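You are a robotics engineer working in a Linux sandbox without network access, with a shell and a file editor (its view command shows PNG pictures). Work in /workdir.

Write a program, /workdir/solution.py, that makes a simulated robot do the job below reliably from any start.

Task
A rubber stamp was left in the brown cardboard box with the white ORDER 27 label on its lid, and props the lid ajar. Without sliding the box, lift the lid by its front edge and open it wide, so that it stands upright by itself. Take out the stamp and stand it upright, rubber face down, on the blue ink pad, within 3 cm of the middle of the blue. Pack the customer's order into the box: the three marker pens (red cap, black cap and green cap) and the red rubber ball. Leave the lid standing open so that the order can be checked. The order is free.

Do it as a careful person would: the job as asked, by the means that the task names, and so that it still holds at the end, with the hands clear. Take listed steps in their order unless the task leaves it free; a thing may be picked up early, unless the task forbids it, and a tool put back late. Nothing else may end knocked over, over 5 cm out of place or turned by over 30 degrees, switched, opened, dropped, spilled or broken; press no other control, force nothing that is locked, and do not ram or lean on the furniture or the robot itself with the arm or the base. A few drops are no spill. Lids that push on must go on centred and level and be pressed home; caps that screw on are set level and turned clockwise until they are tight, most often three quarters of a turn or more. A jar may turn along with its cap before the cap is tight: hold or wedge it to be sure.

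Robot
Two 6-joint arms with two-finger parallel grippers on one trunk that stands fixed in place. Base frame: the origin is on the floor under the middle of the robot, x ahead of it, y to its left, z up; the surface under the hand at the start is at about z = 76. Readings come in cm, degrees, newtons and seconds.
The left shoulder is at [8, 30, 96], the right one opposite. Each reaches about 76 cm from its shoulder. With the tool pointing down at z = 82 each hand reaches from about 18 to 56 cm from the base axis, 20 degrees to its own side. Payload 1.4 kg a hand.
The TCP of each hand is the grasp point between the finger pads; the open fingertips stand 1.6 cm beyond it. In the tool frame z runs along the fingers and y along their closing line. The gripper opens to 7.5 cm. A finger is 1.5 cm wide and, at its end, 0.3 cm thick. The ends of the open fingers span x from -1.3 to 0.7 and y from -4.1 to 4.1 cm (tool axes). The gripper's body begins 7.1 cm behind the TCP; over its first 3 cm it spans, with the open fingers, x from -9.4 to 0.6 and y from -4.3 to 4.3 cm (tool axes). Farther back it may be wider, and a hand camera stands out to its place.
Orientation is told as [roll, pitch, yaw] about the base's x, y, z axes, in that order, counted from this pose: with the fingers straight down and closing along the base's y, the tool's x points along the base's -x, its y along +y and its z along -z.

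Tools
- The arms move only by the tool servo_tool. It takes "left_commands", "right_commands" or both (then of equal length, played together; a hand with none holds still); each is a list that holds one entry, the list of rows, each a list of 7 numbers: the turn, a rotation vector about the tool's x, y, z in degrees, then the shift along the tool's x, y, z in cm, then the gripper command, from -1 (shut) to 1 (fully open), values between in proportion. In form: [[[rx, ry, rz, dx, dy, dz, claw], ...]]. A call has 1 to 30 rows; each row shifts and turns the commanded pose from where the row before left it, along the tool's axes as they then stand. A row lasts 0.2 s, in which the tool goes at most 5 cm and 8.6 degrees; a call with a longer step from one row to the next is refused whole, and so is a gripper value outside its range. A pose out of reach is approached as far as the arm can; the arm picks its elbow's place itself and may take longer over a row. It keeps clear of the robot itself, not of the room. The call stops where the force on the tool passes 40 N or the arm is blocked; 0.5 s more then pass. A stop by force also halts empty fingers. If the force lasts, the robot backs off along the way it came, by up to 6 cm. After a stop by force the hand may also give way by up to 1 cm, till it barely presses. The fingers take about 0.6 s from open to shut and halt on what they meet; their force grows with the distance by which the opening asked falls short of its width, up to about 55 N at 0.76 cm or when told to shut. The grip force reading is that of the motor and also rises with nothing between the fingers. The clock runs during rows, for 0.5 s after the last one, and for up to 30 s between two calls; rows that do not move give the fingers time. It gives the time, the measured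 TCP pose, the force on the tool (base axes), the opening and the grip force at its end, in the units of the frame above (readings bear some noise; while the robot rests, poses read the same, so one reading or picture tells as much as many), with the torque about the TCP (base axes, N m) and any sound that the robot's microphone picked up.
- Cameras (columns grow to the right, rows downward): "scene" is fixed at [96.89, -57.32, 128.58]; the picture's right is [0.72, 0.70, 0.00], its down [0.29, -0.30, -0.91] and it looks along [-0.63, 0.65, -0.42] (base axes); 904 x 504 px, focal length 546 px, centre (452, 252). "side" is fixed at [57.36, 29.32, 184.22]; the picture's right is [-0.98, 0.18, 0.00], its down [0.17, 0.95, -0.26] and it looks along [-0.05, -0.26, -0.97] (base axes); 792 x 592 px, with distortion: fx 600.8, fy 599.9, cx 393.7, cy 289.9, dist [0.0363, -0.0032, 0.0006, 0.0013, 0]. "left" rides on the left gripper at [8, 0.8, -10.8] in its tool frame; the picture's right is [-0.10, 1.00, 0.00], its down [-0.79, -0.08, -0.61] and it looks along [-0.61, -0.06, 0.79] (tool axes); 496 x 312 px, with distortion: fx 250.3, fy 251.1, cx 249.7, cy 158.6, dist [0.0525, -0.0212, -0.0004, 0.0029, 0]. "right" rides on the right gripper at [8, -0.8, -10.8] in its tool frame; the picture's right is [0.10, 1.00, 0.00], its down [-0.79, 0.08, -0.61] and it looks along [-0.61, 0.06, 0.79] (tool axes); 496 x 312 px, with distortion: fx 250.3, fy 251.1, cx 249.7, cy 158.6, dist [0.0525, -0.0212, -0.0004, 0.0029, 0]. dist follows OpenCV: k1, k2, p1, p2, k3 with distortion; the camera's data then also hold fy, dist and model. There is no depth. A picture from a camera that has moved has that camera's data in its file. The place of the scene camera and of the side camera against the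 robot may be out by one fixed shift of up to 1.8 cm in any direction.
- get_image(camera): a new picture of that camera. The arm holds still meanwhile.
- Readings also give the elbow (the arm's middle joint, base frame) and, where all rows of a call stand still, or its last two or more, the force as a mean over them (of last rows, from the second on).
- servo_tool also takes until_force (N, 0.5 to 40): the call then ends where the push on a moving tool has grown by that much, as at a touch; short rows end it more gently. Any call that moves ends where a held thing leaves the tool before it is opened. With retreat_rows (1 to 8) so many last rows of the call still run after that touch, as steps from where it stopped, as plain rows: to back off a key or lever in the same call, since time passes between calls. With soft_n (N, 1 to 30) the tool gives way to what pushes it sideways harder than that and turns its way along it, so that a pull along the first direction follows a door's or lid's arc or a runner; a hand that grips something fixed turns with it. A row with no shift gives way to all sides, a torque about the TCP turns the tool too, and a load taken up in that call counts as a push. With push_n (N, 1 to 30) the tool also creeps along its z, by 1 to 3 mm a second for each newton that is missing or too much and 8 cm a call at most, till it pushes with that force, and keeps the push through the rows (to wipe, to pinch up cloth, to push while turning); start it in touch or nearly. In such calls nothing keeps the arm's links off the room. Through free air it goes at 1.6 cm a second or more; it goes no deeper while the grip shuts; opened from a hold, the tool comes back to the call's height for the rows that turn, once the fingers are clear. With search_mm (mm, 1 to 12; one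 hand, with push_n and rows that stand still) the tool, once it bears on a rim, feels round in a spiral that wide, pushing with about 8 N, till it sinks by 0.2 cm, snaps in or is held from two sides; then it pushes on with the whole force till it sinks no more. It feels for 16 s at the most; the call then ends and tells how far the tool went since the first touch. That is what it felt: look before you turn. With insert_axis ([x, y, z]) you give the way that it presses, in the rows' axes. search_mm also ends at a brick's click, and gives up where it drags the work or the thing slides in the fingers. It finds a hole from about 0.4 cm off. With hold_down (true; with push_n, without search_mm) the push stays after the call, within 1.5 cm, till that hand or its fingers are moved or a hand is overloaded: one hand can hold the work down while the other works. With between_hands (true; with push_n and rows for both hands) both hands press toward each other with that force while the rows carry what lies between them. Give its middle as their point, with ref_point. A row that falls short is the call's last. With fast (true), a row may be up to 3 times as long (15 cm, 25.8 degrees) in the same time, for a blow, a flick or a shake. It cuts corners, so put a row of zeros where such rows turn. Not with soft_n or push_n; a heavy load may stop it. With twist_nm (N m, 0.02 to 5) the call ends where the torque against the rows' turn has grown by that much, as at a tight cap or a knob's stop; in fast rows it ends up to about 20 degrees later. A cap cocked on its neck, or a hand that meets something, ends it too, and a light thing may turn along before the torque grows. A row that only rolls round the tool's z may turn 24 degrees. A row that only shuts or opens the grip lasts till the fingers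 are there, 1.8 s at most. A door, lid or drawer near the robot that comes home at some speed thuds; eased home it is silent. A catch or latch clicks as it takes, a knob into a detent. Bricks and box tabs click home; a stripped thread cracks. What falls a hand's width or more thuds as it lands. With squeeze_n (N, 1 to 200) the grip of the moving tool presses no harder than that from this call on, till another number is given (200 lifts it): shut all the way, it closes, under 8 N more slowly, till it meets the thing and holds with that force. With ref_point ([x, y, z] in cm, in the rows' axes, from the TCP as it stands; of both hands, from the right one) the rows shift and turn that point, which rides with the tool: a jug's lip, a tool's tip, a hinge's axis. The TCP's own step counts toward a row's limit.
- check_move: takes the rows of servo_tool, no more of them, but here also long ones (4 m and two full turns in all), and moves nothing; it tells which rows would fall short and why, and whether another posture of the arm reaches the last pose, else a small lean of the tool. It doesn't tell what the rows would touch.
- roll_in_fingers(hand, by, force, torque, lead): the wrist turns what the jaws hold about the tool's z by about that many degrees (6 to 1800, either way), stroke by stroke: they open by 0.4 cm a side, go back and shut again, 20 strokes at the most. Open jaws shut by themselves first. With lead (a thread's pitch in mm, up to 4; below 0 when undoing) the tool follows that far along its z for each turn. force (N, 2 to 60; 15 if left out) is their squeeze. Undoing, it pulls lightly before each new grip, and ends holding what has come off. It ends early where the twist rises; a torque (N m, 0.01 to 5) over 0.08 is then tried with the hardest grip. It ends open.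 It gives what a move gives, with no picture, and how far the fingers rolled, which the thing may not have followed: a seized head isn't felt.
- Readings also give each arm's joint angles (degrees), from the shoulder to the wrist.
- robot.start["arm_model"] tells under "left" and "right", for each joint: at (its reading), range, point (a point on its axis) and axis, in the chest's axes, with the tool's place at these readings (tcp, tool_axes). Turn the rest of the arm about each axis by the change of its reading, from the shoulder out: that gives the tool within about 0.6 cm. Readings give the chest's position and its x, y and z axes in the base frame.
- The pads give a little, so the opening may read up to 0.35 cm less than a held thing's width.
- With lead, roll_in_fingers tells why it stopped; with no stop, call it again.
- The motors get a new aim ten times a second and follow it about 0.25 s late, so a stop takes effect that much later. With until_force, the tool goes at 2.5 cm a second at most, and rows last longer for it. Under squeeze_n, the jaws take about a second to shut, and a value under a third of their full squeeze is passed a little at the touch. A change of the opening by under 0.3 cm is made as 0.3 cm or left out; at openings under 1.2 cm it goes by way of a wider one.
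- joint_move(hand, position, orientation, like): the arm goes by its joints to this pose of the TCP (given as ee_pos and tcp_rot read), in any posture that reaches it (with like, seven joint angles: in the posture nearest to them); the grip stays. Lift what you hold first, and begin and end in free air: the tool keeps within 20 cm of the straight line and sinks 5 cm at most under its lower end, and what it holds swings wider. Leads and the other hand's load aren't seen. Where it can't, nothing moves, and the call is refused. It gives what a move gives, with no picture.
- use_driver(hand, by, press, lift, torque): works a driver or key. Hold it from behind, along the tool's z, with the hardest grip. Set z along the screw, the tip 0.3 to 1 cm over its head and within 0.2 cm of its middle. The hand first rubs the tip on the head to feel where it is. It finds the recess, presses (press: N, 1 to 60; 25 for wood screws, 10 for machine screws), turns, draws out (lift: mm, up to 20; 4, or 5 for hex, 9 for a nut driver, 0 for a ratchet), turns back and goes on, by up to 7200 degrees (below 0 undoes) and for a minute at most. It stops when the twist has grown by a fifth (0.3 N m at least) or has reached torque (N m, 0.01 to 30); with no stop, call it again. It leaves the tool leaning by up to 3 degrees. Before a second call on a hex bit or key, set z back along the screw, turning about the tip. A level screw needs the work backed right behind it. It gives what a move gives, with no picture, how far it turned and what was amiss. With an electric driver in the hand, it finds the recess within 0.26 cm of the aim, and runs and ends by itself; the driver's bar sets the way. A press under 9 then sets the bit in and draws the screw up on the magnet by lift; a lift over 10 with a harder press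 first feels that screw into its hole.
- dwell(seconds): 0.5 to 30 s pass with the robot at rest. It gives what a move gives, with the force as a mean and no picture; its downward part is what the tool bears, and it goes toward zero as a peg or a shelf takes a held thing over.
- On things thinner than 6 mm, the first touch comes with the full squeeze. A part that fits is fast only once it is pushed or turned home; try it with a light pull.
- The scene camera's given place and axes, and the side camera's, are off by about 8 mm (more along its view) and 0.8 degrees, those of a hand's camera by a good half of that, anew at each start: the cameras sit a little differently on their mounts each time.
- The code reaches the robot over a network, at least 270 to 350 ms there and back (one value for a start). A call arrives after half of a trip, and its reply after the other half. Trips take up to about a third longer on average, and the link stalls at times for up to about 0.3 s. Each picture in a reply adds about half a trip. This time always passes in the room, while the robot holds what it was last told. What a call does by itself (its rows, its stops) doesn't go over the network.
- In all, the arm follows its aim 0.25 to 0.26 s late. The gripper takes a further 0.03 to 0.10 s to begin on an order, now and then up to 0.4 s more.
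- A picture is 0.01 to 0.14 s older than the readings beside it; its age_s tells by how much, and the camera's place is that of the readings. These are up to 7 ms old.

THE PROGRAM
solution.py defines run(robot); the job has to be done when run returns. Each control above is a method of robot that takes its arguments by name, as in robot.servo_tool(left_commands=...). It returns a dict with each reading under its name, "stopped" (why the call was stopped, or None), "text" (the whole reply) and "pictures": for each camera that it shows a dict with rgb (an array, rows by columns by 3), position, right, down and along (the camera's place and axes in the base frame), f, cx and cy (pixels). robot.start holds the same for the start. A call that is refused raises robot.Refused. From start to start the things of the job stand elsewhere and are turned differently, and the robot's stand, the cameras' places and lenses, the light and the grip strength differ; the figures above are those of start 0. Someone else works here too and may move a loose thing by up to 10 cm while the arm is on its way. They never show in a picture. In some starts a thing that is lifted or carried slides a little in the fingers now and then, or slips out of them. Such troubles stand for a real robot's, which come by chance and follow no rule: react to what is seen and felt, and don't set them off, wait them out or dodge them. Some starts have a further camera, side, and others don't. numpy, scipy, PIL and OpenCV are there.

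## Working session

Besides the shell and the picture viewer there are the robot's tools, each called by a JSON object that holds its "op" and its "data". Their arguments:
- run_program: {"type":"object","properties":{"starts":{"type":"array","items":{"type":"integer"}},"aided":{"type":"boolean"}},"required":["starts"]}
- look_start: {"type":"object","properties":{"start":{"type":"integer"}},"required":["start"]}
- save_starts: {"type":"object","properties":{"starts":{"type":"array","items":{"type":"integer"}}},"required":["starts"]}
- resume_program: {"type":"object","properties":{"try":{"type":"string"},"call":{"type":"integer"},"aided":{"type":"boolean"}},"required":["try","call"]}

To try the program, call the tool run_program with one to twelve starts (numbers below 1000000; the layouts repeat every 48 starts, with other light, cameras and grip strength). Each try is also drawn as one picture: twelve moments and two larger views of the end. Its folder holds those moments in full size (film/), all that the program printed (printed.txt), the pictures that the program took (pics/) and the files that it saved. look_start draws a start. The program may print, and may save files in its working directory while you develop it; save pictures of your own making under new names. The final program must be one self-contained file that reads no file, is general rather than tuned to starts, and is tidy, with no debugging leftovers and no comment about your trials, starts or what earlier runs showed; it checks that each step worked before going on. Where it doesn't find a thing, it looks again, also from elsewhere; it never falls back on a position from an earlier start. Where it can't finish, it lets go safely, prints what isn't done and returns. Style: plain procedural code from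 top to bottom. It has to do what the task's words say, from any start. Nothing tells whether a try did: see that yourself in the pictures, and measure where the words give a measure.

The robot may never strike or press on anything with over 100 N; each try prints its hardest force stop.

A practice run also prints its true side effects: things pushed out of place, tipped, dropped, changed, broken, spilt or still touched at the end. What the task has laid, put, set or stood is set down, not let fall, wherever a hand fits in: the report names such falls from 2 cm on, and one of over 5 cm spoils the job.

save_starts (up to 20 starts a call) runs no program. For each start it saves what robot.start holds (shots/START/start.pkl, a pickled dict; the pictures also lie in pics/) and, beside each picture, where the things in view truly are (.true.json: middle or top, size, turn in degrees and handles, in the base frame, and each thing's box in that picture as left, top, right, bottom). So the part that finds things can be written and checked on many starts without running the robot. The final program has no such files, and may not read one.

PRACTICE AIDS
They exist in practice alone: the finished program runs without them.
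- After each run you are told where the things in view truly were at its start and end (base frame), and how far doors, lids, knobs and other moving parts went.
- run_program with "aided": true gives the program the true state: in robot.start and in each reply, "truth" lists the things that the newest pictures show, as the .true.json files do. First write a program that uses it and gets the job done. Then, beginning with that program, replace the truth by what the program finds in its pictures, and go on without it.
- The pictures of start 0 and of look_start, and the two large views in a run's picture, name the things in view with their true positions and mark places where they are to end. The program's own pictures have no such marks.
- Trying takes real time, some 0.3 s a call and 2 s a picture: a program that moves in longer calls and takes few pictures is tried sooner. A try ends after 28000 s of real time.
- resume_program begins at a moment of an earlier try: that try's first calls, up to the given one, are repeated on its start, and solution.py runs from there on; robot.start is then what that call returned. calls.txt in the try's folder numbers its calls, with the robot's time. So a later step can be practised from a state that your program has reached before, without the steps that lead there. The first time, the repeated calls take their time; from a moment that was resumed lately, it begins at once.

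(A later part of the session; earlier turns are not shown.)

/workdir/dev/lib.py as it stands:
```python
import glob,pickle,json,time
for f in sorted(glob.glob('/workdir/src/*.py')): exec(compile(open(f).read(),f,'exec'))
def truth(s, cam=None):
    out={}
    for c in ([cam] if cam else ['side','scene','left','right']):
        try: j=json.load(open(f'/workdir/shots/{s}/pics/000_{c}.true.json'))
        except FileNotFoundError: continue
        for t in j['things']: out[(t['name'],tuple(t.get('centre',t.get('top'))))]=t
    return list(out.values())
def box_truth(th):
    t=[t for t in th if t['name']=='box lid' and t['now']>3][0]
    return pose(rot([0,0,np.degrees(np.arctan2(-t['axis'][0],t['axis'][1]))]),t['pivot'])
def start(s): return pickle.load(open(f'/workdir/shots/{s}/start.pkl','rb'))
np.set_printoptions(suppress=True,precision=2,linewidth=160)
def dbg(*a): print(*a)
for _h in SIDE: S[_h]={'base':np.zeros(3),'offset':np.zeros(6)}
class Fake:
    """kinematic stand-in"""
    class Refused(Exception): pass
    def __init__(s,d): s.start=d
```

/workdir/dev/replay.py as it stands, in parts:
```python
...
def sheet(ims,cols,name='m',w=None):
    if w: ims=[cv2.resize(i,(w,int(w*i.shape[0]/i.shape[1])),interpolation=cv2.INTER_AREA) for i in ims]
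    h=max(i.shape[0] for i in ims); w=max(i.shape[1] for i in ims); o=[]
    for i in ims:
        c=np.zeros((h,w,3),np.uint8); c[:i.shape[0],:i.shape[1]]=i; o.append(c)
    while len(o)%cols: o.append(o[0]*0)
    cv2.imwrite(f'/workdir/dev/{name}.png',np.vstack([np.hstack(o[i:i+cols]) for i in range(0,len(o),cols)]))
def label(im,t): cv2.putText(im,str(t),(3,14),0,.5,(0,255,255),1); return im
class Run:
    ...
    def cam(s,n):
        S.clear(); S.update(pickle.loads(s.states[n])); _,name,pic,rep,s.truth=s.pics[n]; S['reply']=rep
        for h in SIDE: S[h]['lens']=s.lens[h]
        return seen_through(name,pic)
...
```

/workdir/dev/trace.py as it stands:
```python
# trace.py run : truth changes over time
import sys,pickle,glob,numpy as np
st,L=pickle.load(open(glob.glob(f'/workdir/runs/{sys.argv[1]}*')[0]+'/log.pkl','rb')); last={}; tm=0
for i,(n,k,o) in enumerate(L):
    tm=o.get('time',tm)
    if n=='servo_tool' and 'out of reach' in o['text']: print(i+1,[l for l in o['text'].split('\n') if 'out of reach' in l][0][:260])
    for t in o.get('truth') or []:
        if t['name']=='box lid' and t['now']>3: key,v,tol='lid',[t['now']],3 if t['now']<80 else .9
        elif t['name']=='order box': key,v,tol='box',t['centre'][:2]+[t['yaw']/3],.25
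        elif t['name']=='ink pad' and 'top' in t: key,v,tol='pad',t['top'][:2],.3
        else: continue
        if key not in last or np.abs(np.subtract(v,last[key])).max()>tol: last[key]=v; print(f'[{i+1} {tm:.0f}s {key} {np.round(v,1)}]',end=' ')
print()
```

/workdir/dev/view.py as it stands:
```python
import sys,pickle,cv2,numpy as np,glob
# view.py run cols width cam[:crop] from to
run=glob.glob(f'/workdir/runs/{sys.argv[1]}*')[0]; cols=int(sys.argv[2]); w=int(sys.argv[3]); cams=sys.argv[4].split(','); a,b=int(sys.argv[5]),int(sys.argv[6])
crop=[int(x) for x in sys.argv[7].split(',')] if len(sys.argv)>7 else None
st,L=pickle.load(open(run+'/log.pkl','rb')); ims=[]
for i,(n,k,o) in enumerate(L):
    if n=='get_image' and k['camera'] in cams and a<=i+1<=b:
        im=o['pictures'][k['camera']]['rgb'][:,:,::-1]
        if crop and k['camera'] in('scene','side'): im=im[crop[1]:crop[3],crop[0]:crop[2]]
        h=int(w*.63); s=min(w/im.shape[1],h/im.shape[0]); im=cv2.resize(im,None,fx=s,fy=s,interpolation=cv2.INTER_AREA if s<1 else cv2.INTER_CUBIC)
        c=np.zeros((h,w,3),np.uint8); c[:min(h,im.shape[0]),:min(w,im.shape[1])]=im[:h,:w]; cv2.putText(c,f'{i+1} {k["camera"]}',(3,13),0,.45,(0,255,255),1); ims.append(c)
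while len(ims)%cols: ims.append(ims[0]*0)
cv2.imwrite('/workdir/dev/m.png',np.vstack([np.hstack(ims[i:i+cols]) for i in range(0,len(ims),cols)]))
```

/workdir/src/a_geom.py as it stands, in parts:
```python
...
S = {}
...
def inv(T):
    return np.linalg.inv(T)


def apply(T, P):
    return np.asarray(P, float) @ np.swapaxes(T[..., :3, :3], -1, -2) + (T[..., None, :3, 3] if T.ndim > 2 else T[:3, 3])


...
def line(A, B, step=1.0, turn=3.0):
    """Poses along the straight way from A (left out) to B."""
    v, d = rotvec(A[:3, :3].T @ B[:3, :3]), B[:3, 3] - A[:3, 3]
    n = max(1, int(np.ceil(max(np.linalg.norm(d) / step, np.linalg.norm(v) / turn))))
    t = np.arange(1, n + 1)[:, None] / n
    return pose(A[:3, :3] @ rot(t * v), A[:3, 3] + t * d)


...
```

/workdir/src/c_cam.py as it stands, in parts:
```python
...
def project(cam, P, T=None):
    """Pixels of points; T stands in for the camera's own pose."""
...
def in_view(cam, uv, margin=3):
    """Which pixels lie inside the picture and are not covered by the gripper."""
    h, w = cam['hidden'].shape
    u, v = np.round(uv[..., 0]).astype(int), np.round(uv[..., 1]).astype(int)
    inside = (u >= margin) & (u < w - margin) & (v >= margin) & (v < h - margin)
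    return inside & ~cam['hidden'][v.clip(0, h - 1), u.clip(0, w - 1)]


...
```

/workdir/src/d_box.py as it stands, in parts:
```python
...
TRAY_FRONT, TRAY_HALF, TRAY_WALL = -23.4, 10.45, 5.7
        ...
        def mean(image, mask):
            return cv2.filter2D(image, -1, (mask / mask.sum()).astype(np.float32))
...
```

{"op": "run_program", "data": {"starts": [1,5,6,7,9,10,11,13], "aided": true}}

```text
start 1: the program ran to its end; ended at 258 s after 114 calls; force stops 0; side effects: none; picture: runs/014_start1/film.png
truly, at the start (base frame, cm): box lid middle [60.3, -15.0, 82.3], turned to 7.7 degrees (shut 0.0, open 98.0); ink pad top [49.5, 24.5, 77.4], turned -18.0 degrees; marker pen middle [42.0, 7.0, 76.9], turned 0.0 degrees; marker pen middle [52.0, 9.0, 76.9], turned -115.0 degrees; marker pen middle [46.0, -35.0, 76.9], turned 0.0 degrees; rubber ball middle [38.2, 25.0, 78.2], turned -98.0 degrees; ink pad middle [50.6, 28.0, 76.8], turned -18.0 degrees; order box middle [59.9, -15.0, 78.9], turned 0.0 degrees; lid right back tab middle [63.1, 35.7, 76.1], turned to 0.0 degrees (shut 88.0, open 0.0); lid right back tab middle [63.4, 35.2, 76.3], turned to 0.0 degrees (shut 88.0, open 0.0); lid right flap middle [62.8, 20.9, 76.1], turned to 0.0 degrees (shut 73.0, open 0.0); lid right flap middle [63.3, 20.4, 76.3], turned to 0.0 degrees (shut 73.0, open 0.0); lid right corner tab middle [62.7, 7.3, 76.1], turned to 0.0 degrees (shut 85.0, open 0.0); tray right flap middle [64.0, 51.0, 76.3], turned to -0.0 degrees (shut 90.0, open 0.0); tray right flap middle [63.8, 51.5, 76.1], turned to 0.0 degrees (shut 90.0, open 0.0); lid right corner tab middle [63.3, 6.8, 76.3], turned to 0.0 degrees (shut 85.0, open 0.0)
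truly, at the end (base frame, cm): box lid middle [62.0, -15.0, 82.3], turned to 7.7 degrees (shut 0.0, open 98.0); ink pad top [49.5, 24.5, 77.4], turned -18.0 degrees; marker pen middle [42.0, 7.0, 76.9], turned 0.0 degrees; marker pen middle [52.0, 9.0, 76.9], turned -115.0 degrees; marker pen middle [46.0, -35.0, 76.9], turned 0.0 degrees; rubber ball middle [38.2, 25.0, 78.2], turned -98.0 degrees; ink pad middle [50.6, 28.0, 76.8], turned -18.0 degrees; lid right back tab middle [63.1, 35.7, 76.1], turned to 0.0 degrees (shut 88.0, open 0.0); lid right back tab middle [63.4, 35.2, 76.3], turned to 0.0 degrees (shut 88.0, open 0.0); order box middle [61.6, -15.0, 78.9], turned 0.0 degrees; lid right flap middle [62.8, 20.9, 76.1], turned to 0.0 degrees (shut 73.0, open 0.0); lid right flap middle [63.3, 20.4, 76.3], turned to 0.0 degrees (shut 73.0, open 0.0); box lid middle [46.9, -69.4, 93.6], turned to -0.0 degrees (shut 0.0, open 98.0); box lid middle [47.1, -70.3, 100.1], turned to -0.0 degrees (shut 0.0, open 98.0); box lid middle [46.6, -68.4, 112.9], turned to -0.0 degrees (shut 0.0, open 98.0); box lid middle [47.0, -70.3, 87.2], turned to -0.0 degrees (shut 0.0, open 98.0)
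truly, parts that move: box lid turns from 0 (shut) to 98 (open) degrees: 7.7 at the start, 7.7 to 10.5 on the way, 7.7 at the end; lid right back tab turns from 88 (shut) to 0 (open) degrees: 0 at the start, 0 to 0 on the way, 0 at the end; lid right back tab turns from 88 (shut) to 0 (open) degrees: 0 at the start, 0 to 0 on the way, 0 at the end; lid right flap turns from 73 (shut) to 0 (open) degrees: 0 at the start, 0 to 0 on the way, 0 at the end; lid right flap turns from 73 (shut) to 0 (open) degrees: 0 at the start, 0 to 0 on the way, 0 at the end; lid right corner tab turns from 85 (shut) to 0 (open) degrees: 0 at the start, 0 to 0 on the way, 0 at the end; tray right flap turns from 90 (shut) to 0 (open) degrees: -0 at the start, -0 to -0 on the way, -0 at the end; tray right flap turns from 90 (shut) to 0 (open) degrees: 0 at the start, 0 to 0 on the way, 0 at the end
Setback: the finger has missed the edge of the lid
Setback: the finger has missed the edge of the lid
Setback: the finger has missed the edge of the lid
Setback: the finger has missed the edge of the lid
Setback: the lid does not stay open
Not done: open the lid wide, stand the stamp on the pad, pack the ball, pack the red pen, pack the black pen, pack the green pen

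start 5: the program ran to its end; ended at 620 s after 242 calls; force stops 0; side effects: none; picture: runs/014_start5/film.png
truly, at the start (base frame, cm): box lid middle [60.3, -10.0, 82.3], turned to 7.7 degrees (shut 0.0, open 98.0); ink pad top [40.5, 43.3, 77.4], turned -109.0 degrees; marker pen middle [42.0, 12.0, 76.9], turned 0.0 degrees; marker pen middle [52.0, 14.0, 76.9], turned -115.0 degrees; marker pen middle [46.0, -30.0, 76.9], turned 0.0 degrees; rubber ball middle [35.5, 23.3, 78.2], turned -178.0 degrees; ink pad middle [43.9, 42.1, 76.8], turned -109.0 degrees; lid right flap middle [62.8, 25.9, 76.1], turned to 0.0 degrees (shut 73.0, open 0.0); lid right flap middle [63.3, 25.4, 76.3], turned to 0.0 degrees (shut 73.0, open 0.0); lid right back tab middle [63.4, 40.2, 76.3], turned to 0.0 degrees (shut 88.0, open 0.0); lid right back tab middle [63.1, 40.7, 76.1], turned to 0.0 degrees (shut 88.0, open 0.0); order box middle [59.9, -10.0, 78.9], turned 0.0 degrees; lid right corner tab middle [63.3, 11.8, 76.3], turned to 0.0 degrees (shut 85.0, open 0.0); box lid middle [46.9, -64.4, 93.6], turned to -0.0 degrees (shut 0.0, open 98.0); box lid middle [47.0, -65.3, 87.2], turned to -0.0 degrees (shut 0.0, open 98.0); box lid middle [47.2, -64.6, 80.8], turned to -0.0 degrees (shut 0.0, open 98.0)
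truly, at the end (base frame, cm): box lid middle [77.9, -10.0, 87.4], turned to 97.7 degrees (shut 0.0, open 98.0); rubber stamp middle [40.1, 43.4, 81.3], turned -105.0 degrees; ink pad top [40.5, 43.3, 77.4], turned -109.0 degrees; marker pen middle [57.8, -14.8, 77.1], turned 1.0 degrees; order box tray top [60.0, -10.0, 76.2], turned 0.0 degrees; marker pen middle [57.7, -7.5, 77.1], turned -175.0 degrees; marker pen middle [58.8, -11.6, 77.1], turned -2.0 degrees; rubber ball middle [58.4, -3.5, 78.4], turned 148.0 degrees; ink pad middle [43.9, 42.1, 76.8], turned -109.0 degrees; box lid middle [46.9, -64.4, 93.6], turned to -0.0 degrees (shut 0.0, open 98.0); box lid middle [47.1, -65.3, 100.1], turned to -0.0 degrees (shut 0.0, open 98.0); takeaway box middle [46.6, -64.4, 91.8], turned 177.0 degrees; takeaway box middle [46.7, -65.3, 98.2], turned 176.0 degrees; takeaway box middle [46.3, -63.4, 111.1], turned 176.0 degrees; box lid middle [47.0, -65.3, 87.2], turned to -0.0 degrees (shut 0.0, open 98.0); box lid middle [46.6, -63.4, 112.9], turned to -0.0 degrees (shut 0.0, open 98.0)
truly, parts that move: box lid turns from 0 (shut) to 98 (open) degrees: 7.7 at the start, 7.7 to 7.7 on the way, 7.7 at the end; lid right flap turns from 73 (shut) to 0 (open) degrees: 0 at the start, 0 to 0 on the way, 0 at the end; lid right flap turns from 73 (shut) to 0 (open) degrees: 0 at the start, 0 to 0 on the way, 0 at the end; lid right back tab turns from 88 (shut) to 0 (open) degrees: 0 at the start, 0 to 0 on the way, 0 at the end; lid right back tab turns from 88 (shut) to 0 (open) degrees: 0 at the start, 0 to 0 on the way, 0 at the end; lid right corner tab turns from 85 (shut) to 0 (open) degrees: 0 at the start, 0 to 0 on the way, 0 at the end; box lid turns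 from 0 (shut) to 98 (open) degrees: -0 at the start, -0 to -0 on the way, -0 at the end; box lid turns from 0 (shut) to 98 (open) degrees: -0 at the start, -0 to -0 on the way, -0 at the end
Setback: no way to bring the stamp to the pad
The lid stands open, the stamp is on the pad and the order is packed.

start 6: the program ran to its end; ended at 532 s after 209 calls; force stops 0; side effects: none; picture: runs/014_start6/film.png
truly, at the start (base frame, cm): box lid middle [65.3, -10.0, 82.3], turned to 7.7 degrees (shut 0.0, open 98.0); ink pad top [50.4, 29.5, 77.4], turned -30.0 degrees; marker pen middle [47.0, 12.0, 76.9], turned 0.0 degrees; marker pen middle [57.0, 14.0, 76.9], turned -115.0 degrees; marker pen middle [51.0, -30.0, 76.9], turned 0.0 degrees; rubber ball middle [40.3, 17.7, 78.2], turned -17.0 degrees; ink pad middle [52.2, 32.6, 76.8], turned -30.0 degrees; lid right flap middle [67.8, 25.9, 76.1], turned to 0.0 degrees (shut 73.0, open 0.0); lid right flap middle [68.3, 25.4, 76.3], turned to 0.0 degrees (shut 73.0, open 0.0); order box middle [64.9, -10.0, 78.9], turned 0.0 degrees; lid right back tab middle [68.4, 40.2, 76.3], turned to 0.0 degrees (shut 88.0, open 0.0); lid right corner tab middle [67.7, 12.3, 76.1], turned to 0.0 degrees (shut 85.0, open 0.0); lid right corner tab middle [68.3, 11.8, 76.3], turned to 0.0 degrees (shut 85.0, open 0.0); box lid middle [51.9, -64.4, 93.6], turned to -0.0 degrees (shut 0.0, open 98.0); takeaway box middle [51.6, -64.4, 91.8], turned 177.0 degrees; box lid middle [52.0, -65.3, 87.2], turned to -0.0 degrees (shut 0.0, open 98.0)
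truly, at the end (base frame, cm): box lid middle [82.5, -10.0, 87.6], turned to 95.7 degrees (shut 0.0, open 98.0); rubber stamp middle [50.8, 29.6, 81.3], turned -47.0 degrees; ink pad top [50.4, 29.5, 77.4], turned -30.0 degrees; marker pen middle [62.4, -14.8, 77.1], turned 1.0 degrees; order box tray top [65.0, -10.0, 76.2], turned 0.0 degrees; marker pen middle [63.4, -7.9, 77.1], turned -180.0 degrees; marker pen middle [62.4, -11.5, 77.1], turned 2.0 degrees; rubber ball middle [65.6, -4.1, 78.4], turned -62.0 degrees; ink pad middle [52.2, 32.6, 76.8], turned -30.0 degrees; box lid middle [51.9, -64.4, 93.6], turned to -0.0 degrees (shut 0.0, open 98.0); box lid middle [52.1, -65.3, 100.1], turned to -0.0 degrees (shut 0.0, open 98.0); takeaway box middle [51.6, -64.4, 91.8], turned 177.0 degrees; takeaway box middle [51.7, -65.3, 98.2], turned 176.0 degrees; takeaway box middle [51.3, -63.4, 111.1], turned 176.0 degrees; box lid middle [52.0, -65.3, 87.2], turned to -0.0 degrees (shut 0.0, open 98.0); box lid middle [51.6, -63.4, 112.9], turned to -0.0 degrees (shut 0.0, open 98.0)
truly, parts that move: box lid turns from 0 (shut) to 98 (open) degrees: 7.7 at the start, 7.7 to 96.8 on the way, 95.7 at the end; lid right flap turns from 73 (shut) to 0 (open) degrees: 0 at the start, 0 to 0 on the way, 0 at the end; lid right flap turns from 73 (shut) to 0 (open) degrees: 0 at the start, 0 to 0 on the way, 0 at the end; lid right back tab turns from 88 (shut) to 0 (open) degrees: 0 at the start, 0 to 0 on the way, 0 at the end; lid right corner tab turns from 85 (shut) to 0 (open) degrees: 0 at the start, 0 to 0 on the way, 0 at the end; lid right corner tab turns from 85 (shut) to 0 (open) degrees: 0 at the start, 0 to 0 on the way, 0 at the end; box lid turns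 from 0 (shut) to 98 (open) degrees: -0 at the start, -0 to -0 on the way, -0 at the end; box lid turns from 0 (shut) to 98 (open) degrees: -0 at the start, -0 to -0 on the way, -0 at the end
The lid stands open, the stamp is on the pad and the order is packed.

start 7: the program ran to its end; ended at 567 s after 233 calls; force stops 0; side effects: none; picture: runs/014_start7/film.png
truly, at the start (base frame, cm): box lid middle [55.3, -10.0, 82.3], turned to 7.7 degrees (shut 0.0, open 98.0); ink pad top [44.8, 36.4, 77.4], turned -164.0 degrees; marker pen middle [37.0, 12.0, 76.9], turned 0.0 degrees; marker pen middle [47.0, 14.0, 76.9], turned -115.0 degrees; marker pen middle [41.0, -30.0, 76.9], turned 0.0 degrees; rubber ball middle [31.8, 27.6, 78.2], turned 1.0 degrees; ink pad middle [45.8, 32.9, 76.8], turned -164.0 degrees; lid right flap middle [57.8, 25.9, 76.1], turned to 0.0 degrees (shut 73.0, open 0.0); lid right flap middle [58.3, 25.4, 76.3], turned to 0.0 degrees (shut 73.0, open 0.0); lid right back tab middle [58.4, 40.2, 76.3], turned to 0.0 degrees (shut 88.0, open 0.0); lid right back tab middle [58.1, 40.7, 76.1], turned to 0.0 degrees (shut 88.0, open 0.0); order box middle [54.9, -10.0, 78.9], turned 0.0 degrees; lid right corner tab middle [57.7, 12.3, 76.1], turned to 0.0 degrees (shut 85.0, open 0.0); lid right corner tab middle [58.3, 11.8, 76.3], turned to 0.0 degrees (shut 85.0, open 0.0); box lid middle [41.9, -64.4, 93.6], turned to -0.0 degrees (shut 0.0, open 98.0); tray right flap middle [59.0, 56.0, 76.3], turned to -0.0 degrees (shut 90.0, open 0.0)
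truly, at the end (base frame, cm): box lid middle [72.9, -10.0, 87.5], turned to 97.5 degrees (shut 0.0, open 98.0); rubber stamp middle [44.9, 36.4, 81.3], turned 5.0 degrees; ink pad top [44.8, 36.4, 77.4], turned -164.0 degrees; marker pen middle [56.2, -14.8, 77.1], turned -1.0 degrees; order box tray top [55.0, -10.0, 76.2], turned 0.0 degrees; marker pen middle [57.9, -7.6, 77.1], turned -179.0 degrees; marker pen middle [55.0, -11.4, 77.1], turned 1.0 degrees; rubber ball middle [51.7, -3.6, 78.4], turned -45.0 degrees; ink pad middle [45.8, 32.9, 76.8], turned -164.0 degrees; box lid middle [41.9, -64.4, 93.6], turned to -0.0 degrees (shut 0.0, open 98.0); lid right flap middle [57.8, 25.9, 76.1], turned to 0.0 degrees (shut 73.0, open 0.0); lid right flap middle [58.3, 25.4, 76.3], turned to 0.0 degrees (shut 73.0, open 0.0); lid right back tab middle [58.1, 40.7, 76.1], turned to 0.0 degrees (shut 88.0, open 0.0); lid right back tab middle [58.4, 40.2, 76.3], turned to 0.0 degrees (shut 88.0, open 0.0); box lid middle [42.1, -65.3, 100.1], turned to -0.0 degrees (shut 0.0, open 98.0); order box middle [55.0, -10.0, 78.9], turned 0.0 degrees
truly, parts that move: box lid turns from 0 (shut) to 98 (open) degrees: 7.7 at the start, 7.7 to 7.7 on the way, 7.7 at the end; lid right flap turns from 73 (shut) to 0 (open) degrees: 0 at the start, 0 to 0 on the way, 0 at the end; lid right flap turns from 73 (shut) to 0 (open) degrees: 0 at the start, 0 to 0 on the way, 0 at the end; lid right back tab turns from 88 (shut) to 0 (open) degrees: 0 at the start, 0 to 0 on the way, 0 at the end; lid right back tab turns from 88 (shut) to 0 (open) degrees: 0 at the start, 0 to 0 on the way, 0 at the end; lid right corner tab turns from 85 (shut) to 0 (open) degrees: 0 at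 the start, 0 to 0 on the way, 0 at the end; lid right corner tab turns from 85 (shut) to 0 (open) degrees: 0 at the start, 0 to 0 on the way, 0 at the end; box lid turns from 0 (shut) to 98 (open) degrees: -0 at the start, -0 to -0 on the way, -0 at the end
Setback: a pose is out of reach of the right arm
The lid stands open, the stamp is on the pad and the order is packed.

start 9: the program ran to its end; ended at 2056 s after 806 calls; force stops 0; side effects: none; picture: runs/014_start9/film.png
truly, at the start (base frame, cm): box lid middle [60.3, -10.0, 82.3], turned to 7.7 degrees (shut 0.0, open 98.0); ink pad top [51.5, 33.9, 77.4], turned 54.0 degrees; marker pen middle [42.0, 12.0, 76.9], turned 0.0 degrees; marker pen middle [52.0, 14.0, 76.9], turned -115.0 degrees; marker pen middle [46.0, -30.0, 76.9], turned 0.0 degrees; rubber ball middle [35.6, 25.2, 78.2], turned 10.0 degrees; ink pad middle [48.6, 36.0, 76.8], turned 54.0 degrees; lid right flap middle [62.8, 25.9, 76.1], turned to 0.0 degrees (shut 73.0, open 0.0); lid right flap middle [63.3, 25.4, 76.3], turned to 0.0 degrees (shut 73.0, open 0.0); lid right back tab middle [63.4, 40.2, 76.3], turned to 0.0 degrees (shut 88.0, open 0.0); lid right back tab middle [63.1, 40.7, 76.1], turned to 0.0 degrees (shut 88.0, open 0.0); order box middle [59.9, -10.0, 78.9], turned 0.0 degrees; lid right corner tab middle [62.7, 12.3, 76.1], turned to 0.0 degrees (shut 85.0, open 0.0); lid right corner tab middle [63.3, 11.8, 76.3], turned to 0.0 degrees (shut 85.0, open 0.0); box lid middle [46.9, -64.4, 93.6], turned to -0.0 degrees (shut 0.0, open 98.0); box lid middle [47.0, -65.3, 87.2], turned to -0.0 degrees (shut 0.0, open 98.0)
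truly, at the end (base frame, cm): box lid middle [77.9, -10.0, 87.5], turned to 97.5 degrees (shut 0.0, open 98.0); rubber stamp middle [59.2, -9.4, 80.1], turned -92.0 degrees; ink pad top [51.5, 33.9, 77.4], turned 54.0 degrees; marker pen middle [58.3, -15.6, 77.0], turned 2.0 degrees; order box tray top [60.1, -10.0, 76.2], turned 0.0 degrees; marker pen middle [58.0, -13.5, 77.2], turned 1.0 degrees; marker pen middle [46.0, -30.0, 76.9], turned 0.0 degrees; rubber ball middle [58.1, -3.7, 78.4], turned -134.0 degrees; ink pad middle [48.6, 36.0, 76.8], turned 54.0 degrees; box lid middle [46.9, -64.4, 93.6], turned to -0.0 degrees (shut 0.0, open 98.0); box lid middle [47.1, -65.3, 100.1], turned to -0.0 degrees (shut 0.0, open 98.0); box lid middle [47.0, -65.3, 87.2], turned to -0.0 degrees (shut 0.0, open 98.0); box lid middle [46.6, -63.4, 112.9], turned to -0.0 degrees (shut 0.0, open 98.0); box lid middle [46.8, -65.8, 106.5], turned to -0.0 degrees (shut 0.0, open 98.0); takeaway box middle [46.5, -65.8, 104.6], turned 177.0 degrees; lid right flap middle [62.8, 25.9, 76.1], turned to 0.0 degrees (shut 73.0, open 0.0)
truly, parts that move: box lid turns from 0 (shut) to 98 (open) degrees: 7.7 at the start, 7.7 to 7.7 on the way, 7.7 at the end; lid right flap turns from 73 (shut) to 0 (open) degrees: 0 at the start, 0 to 0 on the way, 0 at the end; lid right flap turns from 73 (shut) to 0 (open) degrees: 0 at the start, 0 to 0 on the way, 0 at the end; lid right back tab turns from 88 (shut) to 0 (open) degrees: 0 at the start, 0 to 0 on the way, 0 at the end; lid right back tab turns from 88 (shut) to 0 (open) degrees: 0 at the start, 0 to 0 on the way, 0 at the end; lid right corner tab turns from 85 (shut) to 0 (open) degrees: 0 at the start, 0 to 0 on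 the way, 0 at the end; lid right corner tab turns from 85 (shut) to 0 (open) degrees: 0 at the start, 0 to 0 on the way, 0 at the end; box lid turns from 0 (shut) to 98 (open) degrees: -0 at the start, -0 to -0 on the way, -0 at the end
Setback: the stamp is not to be seen
Setback: the stamp is not to be seen
Setback: the red pen is not to be seen
Setback: the red pen is not to be seen
Setback: the fingers have missed the black pen
Setback: the black pen is not to be seen
Setback: the green pen is not where it was
Setback: the green pen is not to be seen
Setback: the stamp is not to be seen
Setback: the stamp is not to be seen
Setback: the black pen is not to be seen
Setback: the black pen is not to be seen
Setback: the green pen is not to be seen
Setback: the green pen is not to be seen
Setback: the stamp is not to be seen
Setback: the black pen is not to be seen
Setback: the green pen is not to be seen
Not done: stand the stamp on the pad, pack the black pen, pack the green pen

start 10: the program ran to its end; ended at 547 s after 218 calls; force stops 0; side effects: none; picture: runs/014_start10/film.png
truly, at the start (base frame, cm): box lid middle [60.3, -10.0, 82.3], turned to 7.7 degrees (shut 0.0, open 98.0); ink pad top [41.5, 32.7, 77.4], turned -84.0 degrees; marker pen middle [42.0, 12.0, 76.9], turned 0.0 degrees; marker pen middle [52.0, 14.0, 76.9], turned -115.0 degrees; marker pen middle [46.0, -30.0, 76.9], turned 0.0 degrees; rubber ball middle [34.6, 18.0, 78.2], turned 6.0 degrees; ink pad middle [45.1, 33.1, 76.8], turned -84.0 degrees; lid right flap middle [62.8, 25.9, 76.1], turned to 0.0 degrees (shut 73.0, open 0.0); lid right flap middle [63.3, 25.4, 76.3], turned to 0.0 degrees (shut 73.0, open 0.0); lid right back tab middle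 [63.1, 40.7, 76.1], turned to 0.0 degrees (shut 88.0, open 0.0); lid right back tab middle [63.4, 40.2, 76.3], turned to 0.0 degrees (shut 88.0, open 0.0); order box middle [59.9, -10.0, 78.9], turned 0.0 degrees; lid right corner tab middle [62.7, 12.3, 76.1], turned to 0.0 degrees (shut 85.0, open 0.0); lid right corner tab middle [63.3, 11.8, 76.3], turned to 0.0 degrees (shut 85.0, open 0.0); box lid middle [46.9, -64.4, 93.6], turned to -0.0 degrees (shut 0.0, open 98.0); box lid middle [47.0, -65.3, 87.2], turned to -0.0 degrees (shut 0.0, open 98.0)
truly, at the end (base frame, cm): box lid middle [77.1, -10.0, 87.8], turned to 93.8 degrees (shut 0.0, open 98.0); rubber stamp middle [41.2, 32.8, 81.3], turned -79.0 degrees; ink pad top [41.5, 32.7, 77.4], turned -84.0 degrees; marker pen middle [58.4, -11.2, 77.1], turned -2.0 degrees; order box tray top [60.0, -10.0, 76.2], turned 0.0 degrees; marker pen middle [59.4, -14.6, 77.1], turned -178.0 degrees; marker pen middle [58.3, -7.5, 77.1], turned -3.0 degrees; rubber ball middle [59.5, -3.7, 78.4], turned -5.0 degrees; ink pad middle [45.1, 33.1, 76.8], turned -84.0 degrees; box lid middle [46.9, -64.4, 93.6], turned to -0.0 degrees (shut 0.0, open 98.0); box lid middle [47.1, -65.3, 100.1], turned to -0.0 degrees (shut 0.0, open 98.0); takeaway box middle [46.6, -64.4, 91.8], turned 177.0 degrees; takeaway box middle [46.7, -65.3, 98.2], turned 176.0 degrees; takeaway box middle [46.3, -63.4, 111.1], turned 176.0 degrees; box lid middle [47.0, -65.3, 87.2], turned to -0.0 degrees (shut 0.0, open 98.0); lid right flap middle [62.8, 25.9, 76.1], turned to 0.0 degrees (shut 73.0, open 0.0)
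truly, parts that move: box lid turns from 0 (shut) to 98 (open) degrees: 7.7 at the start, 7.7 to 7.7 on the way, 7.7 at the end; lid right flap turns from 73 (shut) to 0 (open) degrees: 0 at the start, 0 to 0 on the way, 0 at the end; lid right flap turns from 73 (shut) to 0 (open) degrees: 0 at the start, 0 to 0 on the way, 0 at the end; lid right back tab turns from 88 (shut) to 0 (open) degrees: 0 at the start, 0 to 0 on the way, 0 at the end; lid right back tab turns from 88 (shut) to 0 (open) degrees: 0 at the start, 0 to 0 on the way, 0 at the end; lid right corner tab turns from 85 (shut) to 0 (open) degrees: 0 at the start, 0 to 0 on the way, 0 at the end; lid right corner tab turns from 85 (shut) to 0 (open) degrees: 0 at the start, 0 to 0 on the way, 0 at the end; box lid turns from 0 (shut) to 98 (open) degrees: -0 at the start, -0 to -0 on the way, -0 at the end
The lid stands open, the stamp is on the pad and the order is packed.

start 11: the program ran to its end; ended at 555 s after 211 calls; force stops 0; side effects: none; picture: runs/014_start11/film.png
truly, at the start (base frame, cm): box lid middle [60.3, -10.0, 82.3], turned to 7.7 degrees (shut 0.0, open 98.0); ink pad top [51.2, 43.0, 77.4], turned 171.0 degrees; marker pen middle [42.0, 12.0, 76.9], turned 0.0 degrees; marker pen middle [52.0, 14.0, 76.9], turned -115.0 degrees; marker pen middle [46.0, -30.0, 76.9], turned 0.0 degrees; rubber ball middle [42.4, 27.6, 78.2], turned 176.0 degrees; ink pad middle [50.6, 39.4, 76.8], turned 171.0 degrees; lid right flap middle [62.8, 25.9, 76.1], turned to 0.0 degrees (shut 73.0, open 0.0); lid right flap middle [63.3, 25.4, 76.3], turned to 0.0 degrees (shut 73.0, open 0.0); lid right back tab middle [63.4, 40.2, 76.3], turned to 0.0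 degrees (shut 88.0, open 0.0); lid right back tab middle [63.1, 40.7, 76.1], turned to 0.0 degrees (shut 88.0, open 0.0); order box middle [59.9, -10.0, 78.9], turned 0.0 degrees; lid right corner tab middle [62.7, 12.3, 76.1], turned to 0.0 degrees (shut 85.0, open 0.0); lid right corner tab middle [63.3, 11.8, 76.3], turned to 0.0 degrees (shut 85.0, open 0.0); box lid middle [46.9, -64.4, 93.6], turned to -0.0 degrees (shut 0.0, open 98.0); box lid middle [47.0, -65.3, 87.2], turned to -0.0 degrees (shut 0.0, open 98.0)
truly, at the end (base frame, cm): box lid middle [76.7, -10.1, 87.9], turned to 92.7 degrees (shut 0.0, open 98.0); rubber stamp middle [50.4, 42.7, 81.3], turned -10.0 degrees; ink pad top [51.2, 43.0, 77.4], turned 171.0 degrees; marker pen middle [57.3, -14.7, 77.1], turned 1.0 degrees; order box tray top [59.8, -10.0, 76.2], turned 0.0 degrees; marker pen middle [55.3, -11.1, 77.1], turned -178.0 degrees; marker pen middle [59.6, -7.9, 77.1], turned 2.0 degrees; rubber ball middle [55.7, -3.5, 78.4], turned 100.0 degrees; ink pad middle [50.6, 39.4, 76.8], turned 171.0 degrees; box lid middle [46.9, -64.4, 93.6], turned to -0.0 degrees (shut 0.0, open 98.0); box lid middle [47.1, -65.3, 100.1], turned to -0.0 degrees (shut 0.0, open 98.0); box lid middle [46.6, -63.4, 112.9], turned to -0.0 degrees (shut 0.0, open 98.0); box lid middle [46.8, -65.8, 106.5], turned to -0.0 degrees (shut 0.0, open 98.0); box lid middle [47.0, -65.3, 87.2], turned to -0.0 degrees (shut 0.0, open 98.0); takeaway box middle [46.5, -65.8, 104.6], turned 177.0 degrees; lid right flap middle [62.8, 25.9, 76.1], turned to 0.0 degrees (shut 73.0, open 0.0)
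truly, parts that move: box lid turns from 0 (shut) to 98 (open) degrees: 7.7 at the start, 7.7 to 7.7 on the way, 7.7 at the end; lid right flap turns from 73 (shut) to 0 (open) degrees: 0 at the start, 0 to 0 on the way, 0 at the end; lid right flap turns from 73 (shut) to 0 (open) degrees: 0 at the start, 0 to 0 on the way, 0 at the end; lid right back tab turns from 88 (shut) to 0 (open) degrees: 0 at the start, 0 to 0 on the way, 0 at the end; lid right back tab turns from 88 (shut) to 0 (open) degrees: 0 at the start, 0 to 0 on the way, 0 at the end; lid right corner tab turns from 85 (shut) to 0 (open) degrees: 0 at the start, 0 to 0 on the way, 0 at the end; lid right corner tab turns from 85 (shut) to 0 (open) degrees: 0 at the start, 0 to 0 on the way, 0 at the end; box lid turns from 0 (shut) to 98 (open) degrees: -0 at the start, -0 to -0 on the way, -0 at the end
The lid stands open, the stamp is on the pad and the order is packed.

start 13: the program ran to its end; ended at 527 s after 210 calls; force stops 0; side effects: none; picture: runs/014_start13/film.png
truly, at the start (base frame, cm): box lid middle [60.3, -5.0, 82.3], turned to 7.7 degrees (shut 0.0, open 98.0); ink pad top [47.3, 37.6, 77.4], turned -90.0 degrees; marker pen middle [42.0, 17.0, 76.9], turned 0.0 degrees; marker pen middle [52.0, 19.0, 76.9], turned -115.0 degrees; marker pen middle [46.0, -25.0, 76.9], turned 0.0 degrees; rubber ball middle [37.2, 30.5, 78.2], turned 25.0 degrees; ink pad middle [50.9, 37.6, 76.8], turned -90.0 degrees; lid right flap middle [62.8, 30.9, 76.1], turned to 0.0 degrees (shut 73.0, open 0.0); lid right flap middle [63.3, 30.4, 76.3], turned to 0.0 degrees (shut 73.0, open 0.0); lid right corner tab middle [62.7, 17.3, 76.1], turned to 0.0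 degrees (shut 85.0, open 0.0); lid right corner tab middle [63.3, 16.8, 76.3], turned to 0.0 degrees (shut 85.0, open 0.0); lid right back tab middle [63.4, 45.2, 76.3], turned to 0.0 degrees (shut 88.0, open 0.0); lid right back tab middle [63.1, 45.7, 76.1], turned to 0.0 degrees (shut 88.0, open 0.0); box lid middle [46.9, -59.4, 93.6], turned to -0.0 degrees (shut 0.0, open 98.0); box lid middle [47.0, -60.3, 87.2], turned to -0.0 degrees (shut 0.0, open 98.0); box lid middle [47.2, -59.6, 80.8], turned to -0.0 degrees (shut 0.0, open 98.0)
truly, at the end (base frame, cm): box lid middle [77.4, -5.0, 87.7], turned to 94.9 degrees (shut 0.0, open 98.0); rubber stamp middle [47.4, 37.6, 81.3], turned -82.0 degrees; ink pad top [47.3, 37.6, 77.4], turned -90.0 degrees; marker pen middle [57.9, -9.8, 77.1], turned 4.0 degrees; order box tray top [60.0, -5.0, 76.2], turned 0.0 degrees; marker pen middle [58.7, -5.9, 77.1], turned 179.0 degrees; marker pen middle [57.9, -2.9, 77.1], turned 5.0 degrees; rubber ball middle [57.1, 1.6, 78.4], turned -30.0 degrees; ink pad middle [50.9, 37.6, 76.8], turned -90.0 degrees; box lid middle [46.9, -59.4, 93.6], turned to -0.0 degrees (shut 0.0, open 98.0); box lid middle [47.1, -60.3, 100.1], turned to -0.0 degrees (shut 0.0, open 98.0); box lid middle [47.0, -60.3, 87.2], turned to -0.0 degrees (shut 0.0, open 98.0); box lid middle [46.8, -60.8, 106.5], turned to -0.0 degrees (shut 0.0, open 98.0); box lid middle [46.6, -58.4, 112.9], turned to -0.0 degrees (shut 0.0, open 98.0); box lid middle [47.2, -59.6, 80.8], turned to -0.0 degrees (shut 0.0, open 98.0); box lid middle [46.8, -57.7, 119.4], turned to -0.0 degrees (shut 0.0, open 98.0)
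truly, parts that move: box lid turns from 0 (shut) to 98 (open) degrees: 7.7 at the start, 7.7 to 7.7 on the way, 7.7 at the end; lid right flap turns from 73 (shut) to 0 (open) degrees: 0 at the start, 0 to 0 on the way, 0 at the end; lid right flap turns from 73 (shut) to 0 (open) degrees: 0 at the start, 0 to 0 on the way, 0 at the end; lid right corner tab turns from 85 (shut) to 0 (open) degrees: 0 at the start, 0 to 0 on the way, 0 at the end; lid right corner tab turns from 85 (shut) to 0 (open) degrees: 0 at the start, 0 to 0 on the way, 0 at the end; lid right back tab turns from 88 (shut) to 0 (open) degrees: 0 at the start, 0 to 0 on the way, 0 at the end; lid right back tab turns from 88 (shut) to 0 (open) degrees: 0 at the start, 0 to 0 on the way, 0 at the end; box lid turns from 0 (shut) to 98 (open) degrees: -0 at the start, -0 to -0 on the way, -0 at the end
The lid stands open, the stamp is on the pad and the order is packed.
```

```bash
cd /workdir; cat /tmp/a.txt; grep -v ' find ' runs/014_start1/out.txt | sed 's/  */ /g; s/[()]//g' | cut -c1-150 | head -40; python dev/trace.py 014_start1; python dev/view.py 014_start1 3 496 right,left 33 50
```

```text
0 scene black pen WRONG [28.59 14.17] [52. 14.] -65 [1.59 1.   0.89 1.  ]
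12 scene black pen WRONG [19.17 20.99] [47. 14.] 117 [1.59 1.   0.89 1.  ]
16 scene black pen WRONG [53.51 22.04] [52. 19.] -176 [1.54 1.   0.86 0.94]
24 scene black pen WRONG [58.94 12.36] [57.  9.] -178 [1.53 1.   0.87 0.91]
('ball', 'scene') 10 [0.45 0.   1.68 0.97 1.   1.   0.78] [1.56 0.79 0.97 1.  ]
('ball', 'scene', 'miss') 2
('ball', 'side') 9 [0.32 0.   1.7  1.   1.   1.   0.62] [1.67 0.96 1.   1.  ]
('ball', 'side', 'miss') 3
('black pen', 'scene') 8 [0.28 0.86 1.67 0.99 0.98 0.98 3.99] [1.6  0.89 0.97 0.93]
('black pen', 'side') 9 [0.26 1.25 1.69 1.   0.99 1.   4.12] [1.67 1.   0.97 1.  ]
('black pen', 'side', 'miss') 3
('green pen', 'scene') 4 [0.19 0.97 1.62 0.89 1.   0.97 1.88] [1.54 0.75 0.99 0.89]
('green pen', 'scene', 'miss') 8
('green pen', 'side') 8 [0.24 1.06 1.66 0.95 1.   0.98 2.14] [1.49 0.68 1.   0.82]
('green pen', 'side', 'miss') 4
('pad', 'scene') 8 [0.33 0.29 1.68 1.   0.98 1.   1.14] [1.64 1.   0.94 0.98]
('pad', 'scene', 'miss') 4
('pad', 'side') 6 [0.21 0.32 1.66 0.96 0.99 0.99 1.16] [1.51 0.79 0.98 0.94]
('pad', 'side', 'miss') 6
('red pen', 'scene') 9 [0.34 1.23 1.56 0.84 0.99 0.9  1.82] [1.31 0.68 0.93 0.56]
('red pen', 'scene', 'miss') 3
('red pen', 'side') 12 [0.25 0.51 1.7  1.   1.   1.   1.77] [1.7 1.  1.  1. ]
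[6 13s] view left 143 0.99 [0.4 0.3 0.1]
[8 18s] view left 152 0.99 [0.4 0.3 1. 1. ]
[10 21s] view left 137 0.98 [0.4 0.3 0.8 1.3 0.9]
[12 25s] view left 151 1.0 [0.4 0.3 0.7 1.4 0.9 0.8]
[14 28s] view left 150 1.0 [0.4 0.3 0.8 1.3 1.1 0.8 1.2]
[16 31s] view left 140 1.0 [0.4 0.3 1. 1.1 1.3 1. 1.2 1.1]
[16 31s] left [ 0. 0.4 0.09 0.93 -1.28 2.37] [ 0.05 -0.03 -0.07] [-0.16 0.08 0.14 0.15 0.04 -0.23] [ 71.37 -14.59 76.1 ] -0.03
[19 39s] view right 122 0.98 [0.4 0.4 1. 1.1 1.3 1. 1.2 1.2 0.2]
[21 43s] view right 149 0.99 [0.4 0.5 1. 1.1 1.3 1. 1.2 1.2 1.1 1.1]
[23 47s] view right 146 0.99 [0.4 0.5 1. 1.1 1.3 1. 1.2 1.2 1.1 1.2 0.5]
[25 51s] view right 135 0.99 [0.4 0.5 0.9 1.1 1.3 1. 1.2 1.2 0.7 1.5 0.6 1. ]
[27 57s] view right 145 0.99 [0.4 0.5 0.9 1.1 1.3 1. 1.2 1.2 0.8 1.5 0.6 1. 1.1]
[29 60s] view right 143 0.99 [0.4 0.5 0.9 1.1 1.3 1. 1.2 1.2 1. 1.6 0.5 1.2 1.3 1.3]
[29 60s] right [-0.14 0.24 0.05 -1.28 -0.92 -0.25] [-0.03 0.01 -0.01] [-0.06 -0.09 0.3 0.23 0.19 -0.25] [ 71.81 -14.78 76.11] 0.07
[31 66s] still scene 0.08
[32 66s] still side 0.04
[35 71s] hook right 0 0 76 90 0 0 88 90 98.0
[38 95s] close 143 0.88 [-0.08 -0.29 -0.35 -0.21 -0.28 0.13]
[41 99s] close 131 0.82 [-0.13 -0.17 -0.48 -0.29 -0.08 0.25]
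[44 106s] risen 10.0
[45 108s] TROUBLE <lambda> the finger has missed the edge of the lid
[53 126s] hook right 0 0 76 90 0 10 82 90 98.0
[56 135s] close 141 0.88 [-0.18 -0.28 -0.37 -0.24 -0.34 0.22]
[59 140s] close 127 0.8 [-0.27 -0.19 -0.52 -0.28 -0.15 0.32]
[63 147s] risen 10.0
[64 150s] TROUBLE <lambda> the finger has missed the edge of the lid
[71 166s] hook right 0 0 76 90 0 10 82 90 98.0
[74 175s] close 141 0.87 [-0.22 -0.21 -0.4 -0.27 -0.21 0.29]
[79 182s] close 134 0.83 [-0.18 -0.27 -0.43 -0.25 -0.32 0.26]
[85 192s] risen 7.5
[86 194s] TROUBLE <lambda> the finger has missed the edge of the lid
[93 210s] hook right 0 0 76 90 0 10 88 90 98.0
[96 219s] close 142 0.87 [-0.19 -0.23 -0.36 -0.25 -0.27 0.21]
[99 224s] close 130 0.82 [-0.25 -0.17 -0.51 -0.26 -0.09 0.31]
[102 230s] risen 10.0
[103 233s] TROUBLE <lambda> the finger has missed the edge of the lid
[110 249s] TROUBLE do_job the lid does not stay open
[114 258s] undone ['open the lid wide' 'stand the stamp on the pad' 'pack the ball' 'pack the red pen' 'pack the black pen' 'pack the green pen']
cpu 50
[1 0s lid [7.7]] [1 0s pad [49.5 24.5]] [1 0s box [ 59.9 -15.    0. ]] [43 106s box [ 60.3 -15.    0. ]] [62 147s box [ 60.8 -15.    0. ]] [84 192s box [ 61.1 -15.    0. ]] [101 230s box [ 61.6 -15.    0. ]] 
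```

View /workdir/dev/m.png

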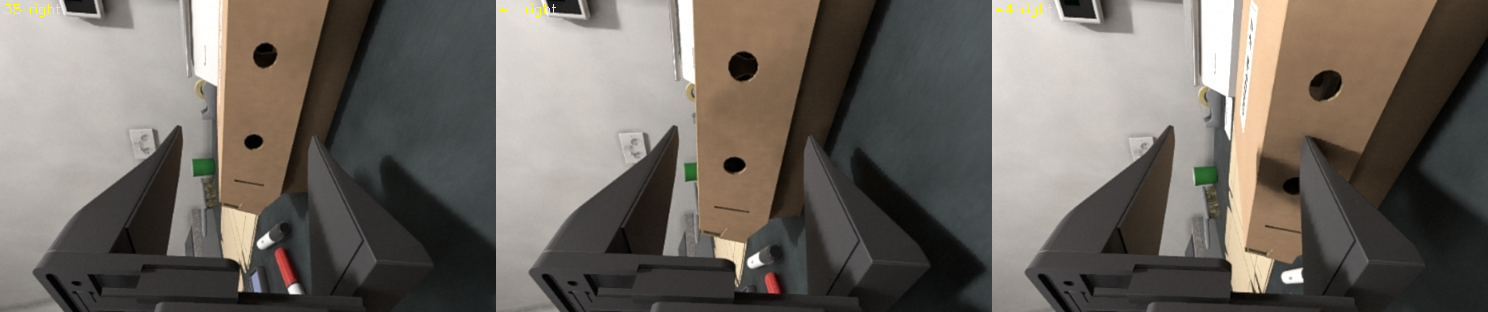

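```bash
cd /workdir; python - <<'E'
exec(open('/workdir/dev/replay.py').read())
ims=[]
for run in ('014_start10','014_start13','014_start6'):
    R=Run(run)
    for n in sorted(R.states):
        c=R.cam(n)
        if c['hand'] and 50<n<66 and S['lid']>60:
            B=S['box']; cell=.04
            yy,zz=np.meshgrid(np.arange(7,-7,-cell),np.arange(7,-1,-cell))
            P=apply(B,np.stack([yy*0+TRAY_FRONT,yy,zz],-1).reshape(-1,3)); uv=project(c,P).reshape(*yy.shape,2).astype(np.float32)
            if not in_view(c,uv).mean()>.9 or apply(inv(B),c['T'][:3,3])[0]>-32: continue
            im=cv2.remap(c['rgb'][:,:,::-1],uv[...,0],uv[...,1],cv2.INTER_CUBIC).clip(0,255).astype(np.uint8)
            for z in range(7): cv2.line(im,(0,int((7-z)/cell)),(12,int((7-z)/cell)),(0,255,0),1); cv2.line(im,(172,int((7-z)/cell)),(178,int((7-z)/cell)),(0,255,0),1)
            ims.append(label(im,f'{run} {n}'))
sheet(ims[:6],3)
E
for r in runs/013* runs/014*; do echo $r $(grep -m1 ' hook ' $r/out.txt | sed 's/[()]//g' | cut -d' ' -f4-8) $(grep ' close ' $r/out.txt | sed -n 2p | sed 's/  */ /g; s/[()]//g'| cut -d' ' -f4-) $(grep '\] right \[' $r/out.txt | sed 's/  */ /g' | cut -d']' -f4); done
```

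```text
runs/013_start0 right 0 0 76 90 123 0.79 [-0.16 -0.01 -0.71 -0.12 -0.29 0.22] [ 0.26 -0.09 -0.18 0.09 0.65 -0.63
runs/013_start14 right -4 0 72 -90 96 0.89 [-0.09 0.26 0.1 0.29 -0.13 0.17] [-0.4 -0.15 0.22 -0.23 0.63 0.6
runs/013_start28 right 7.5 0 76 90 72 0.77 [-0.2 -0.21 -0.37 0.26 -0.05 0.89] [-0.02 -0.22 -0.02 -0.34 0.14 0.99
runs/013_start8 right -7.5 0 72 -90 83 0.85 [-0.11 0.56 -0.01 -0.08 0.12 -0.08] [-0.2 0.51 0.34 0.4 0.05 -0.07
runs/014_start1 right 0 0 76 90 131 0.82 [-0.13 -0.17 -0.48 -0.29 -0.08 0.25] [-0.06 -0.09 0.3 0.23 0.19 -0.25
runs/014_start10 right 0 0 76 90 123 0.78 [ 0.11 0.16 -0.63 -0.08 -0.23 0.43] [-0.22 -0.08 -0.21 -0.22 0.1 -0.14
runs/014_start11 right 0 0 76 90 121 0.78 [-0.06 -0.03 -0.36 -0.05 0.03 0.23] [ 0.04 0.21 0.04 -0.08 0.41 -0.13
runs/014_start13 right -4 0 76 -90 101 0.92 [-0.11 0.46 0.01 0.22 -0.15 -0.09] [-0.31 0.33 0.36 -0.14 0.71 -0.13
runs/014_start5 right 0 0 76 90 133 0.84 [-0.11 -0.01 -0.36 -0.07 0.03 0.3 ] [-0.19 -0.51 -0.52 -0.17 0. -0.25
runs/014_start6 right -7.5 0 76 90 143 0.79 [ 0.03 0.01 -0.29 -0.22 0.06 0.04] [-0.25 0.29 -0.06 -0.09 0.15 0.01
runs/014_start7 right 0 0 76 90 142 0.88 [-0.43 -0.16 -0.54 -0.14 -0.29 0.18] [ 0.15 -0.25 -0.2 0.26 -0.19 0.39
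runs/014_start9 right 0 0 76 90 127 0.79 [-0.46 -0.14 -0.58 -0.01 -0.22 0.06] [-0.4 0.04 -0.08 -0.11 -0.01 -0.61
```

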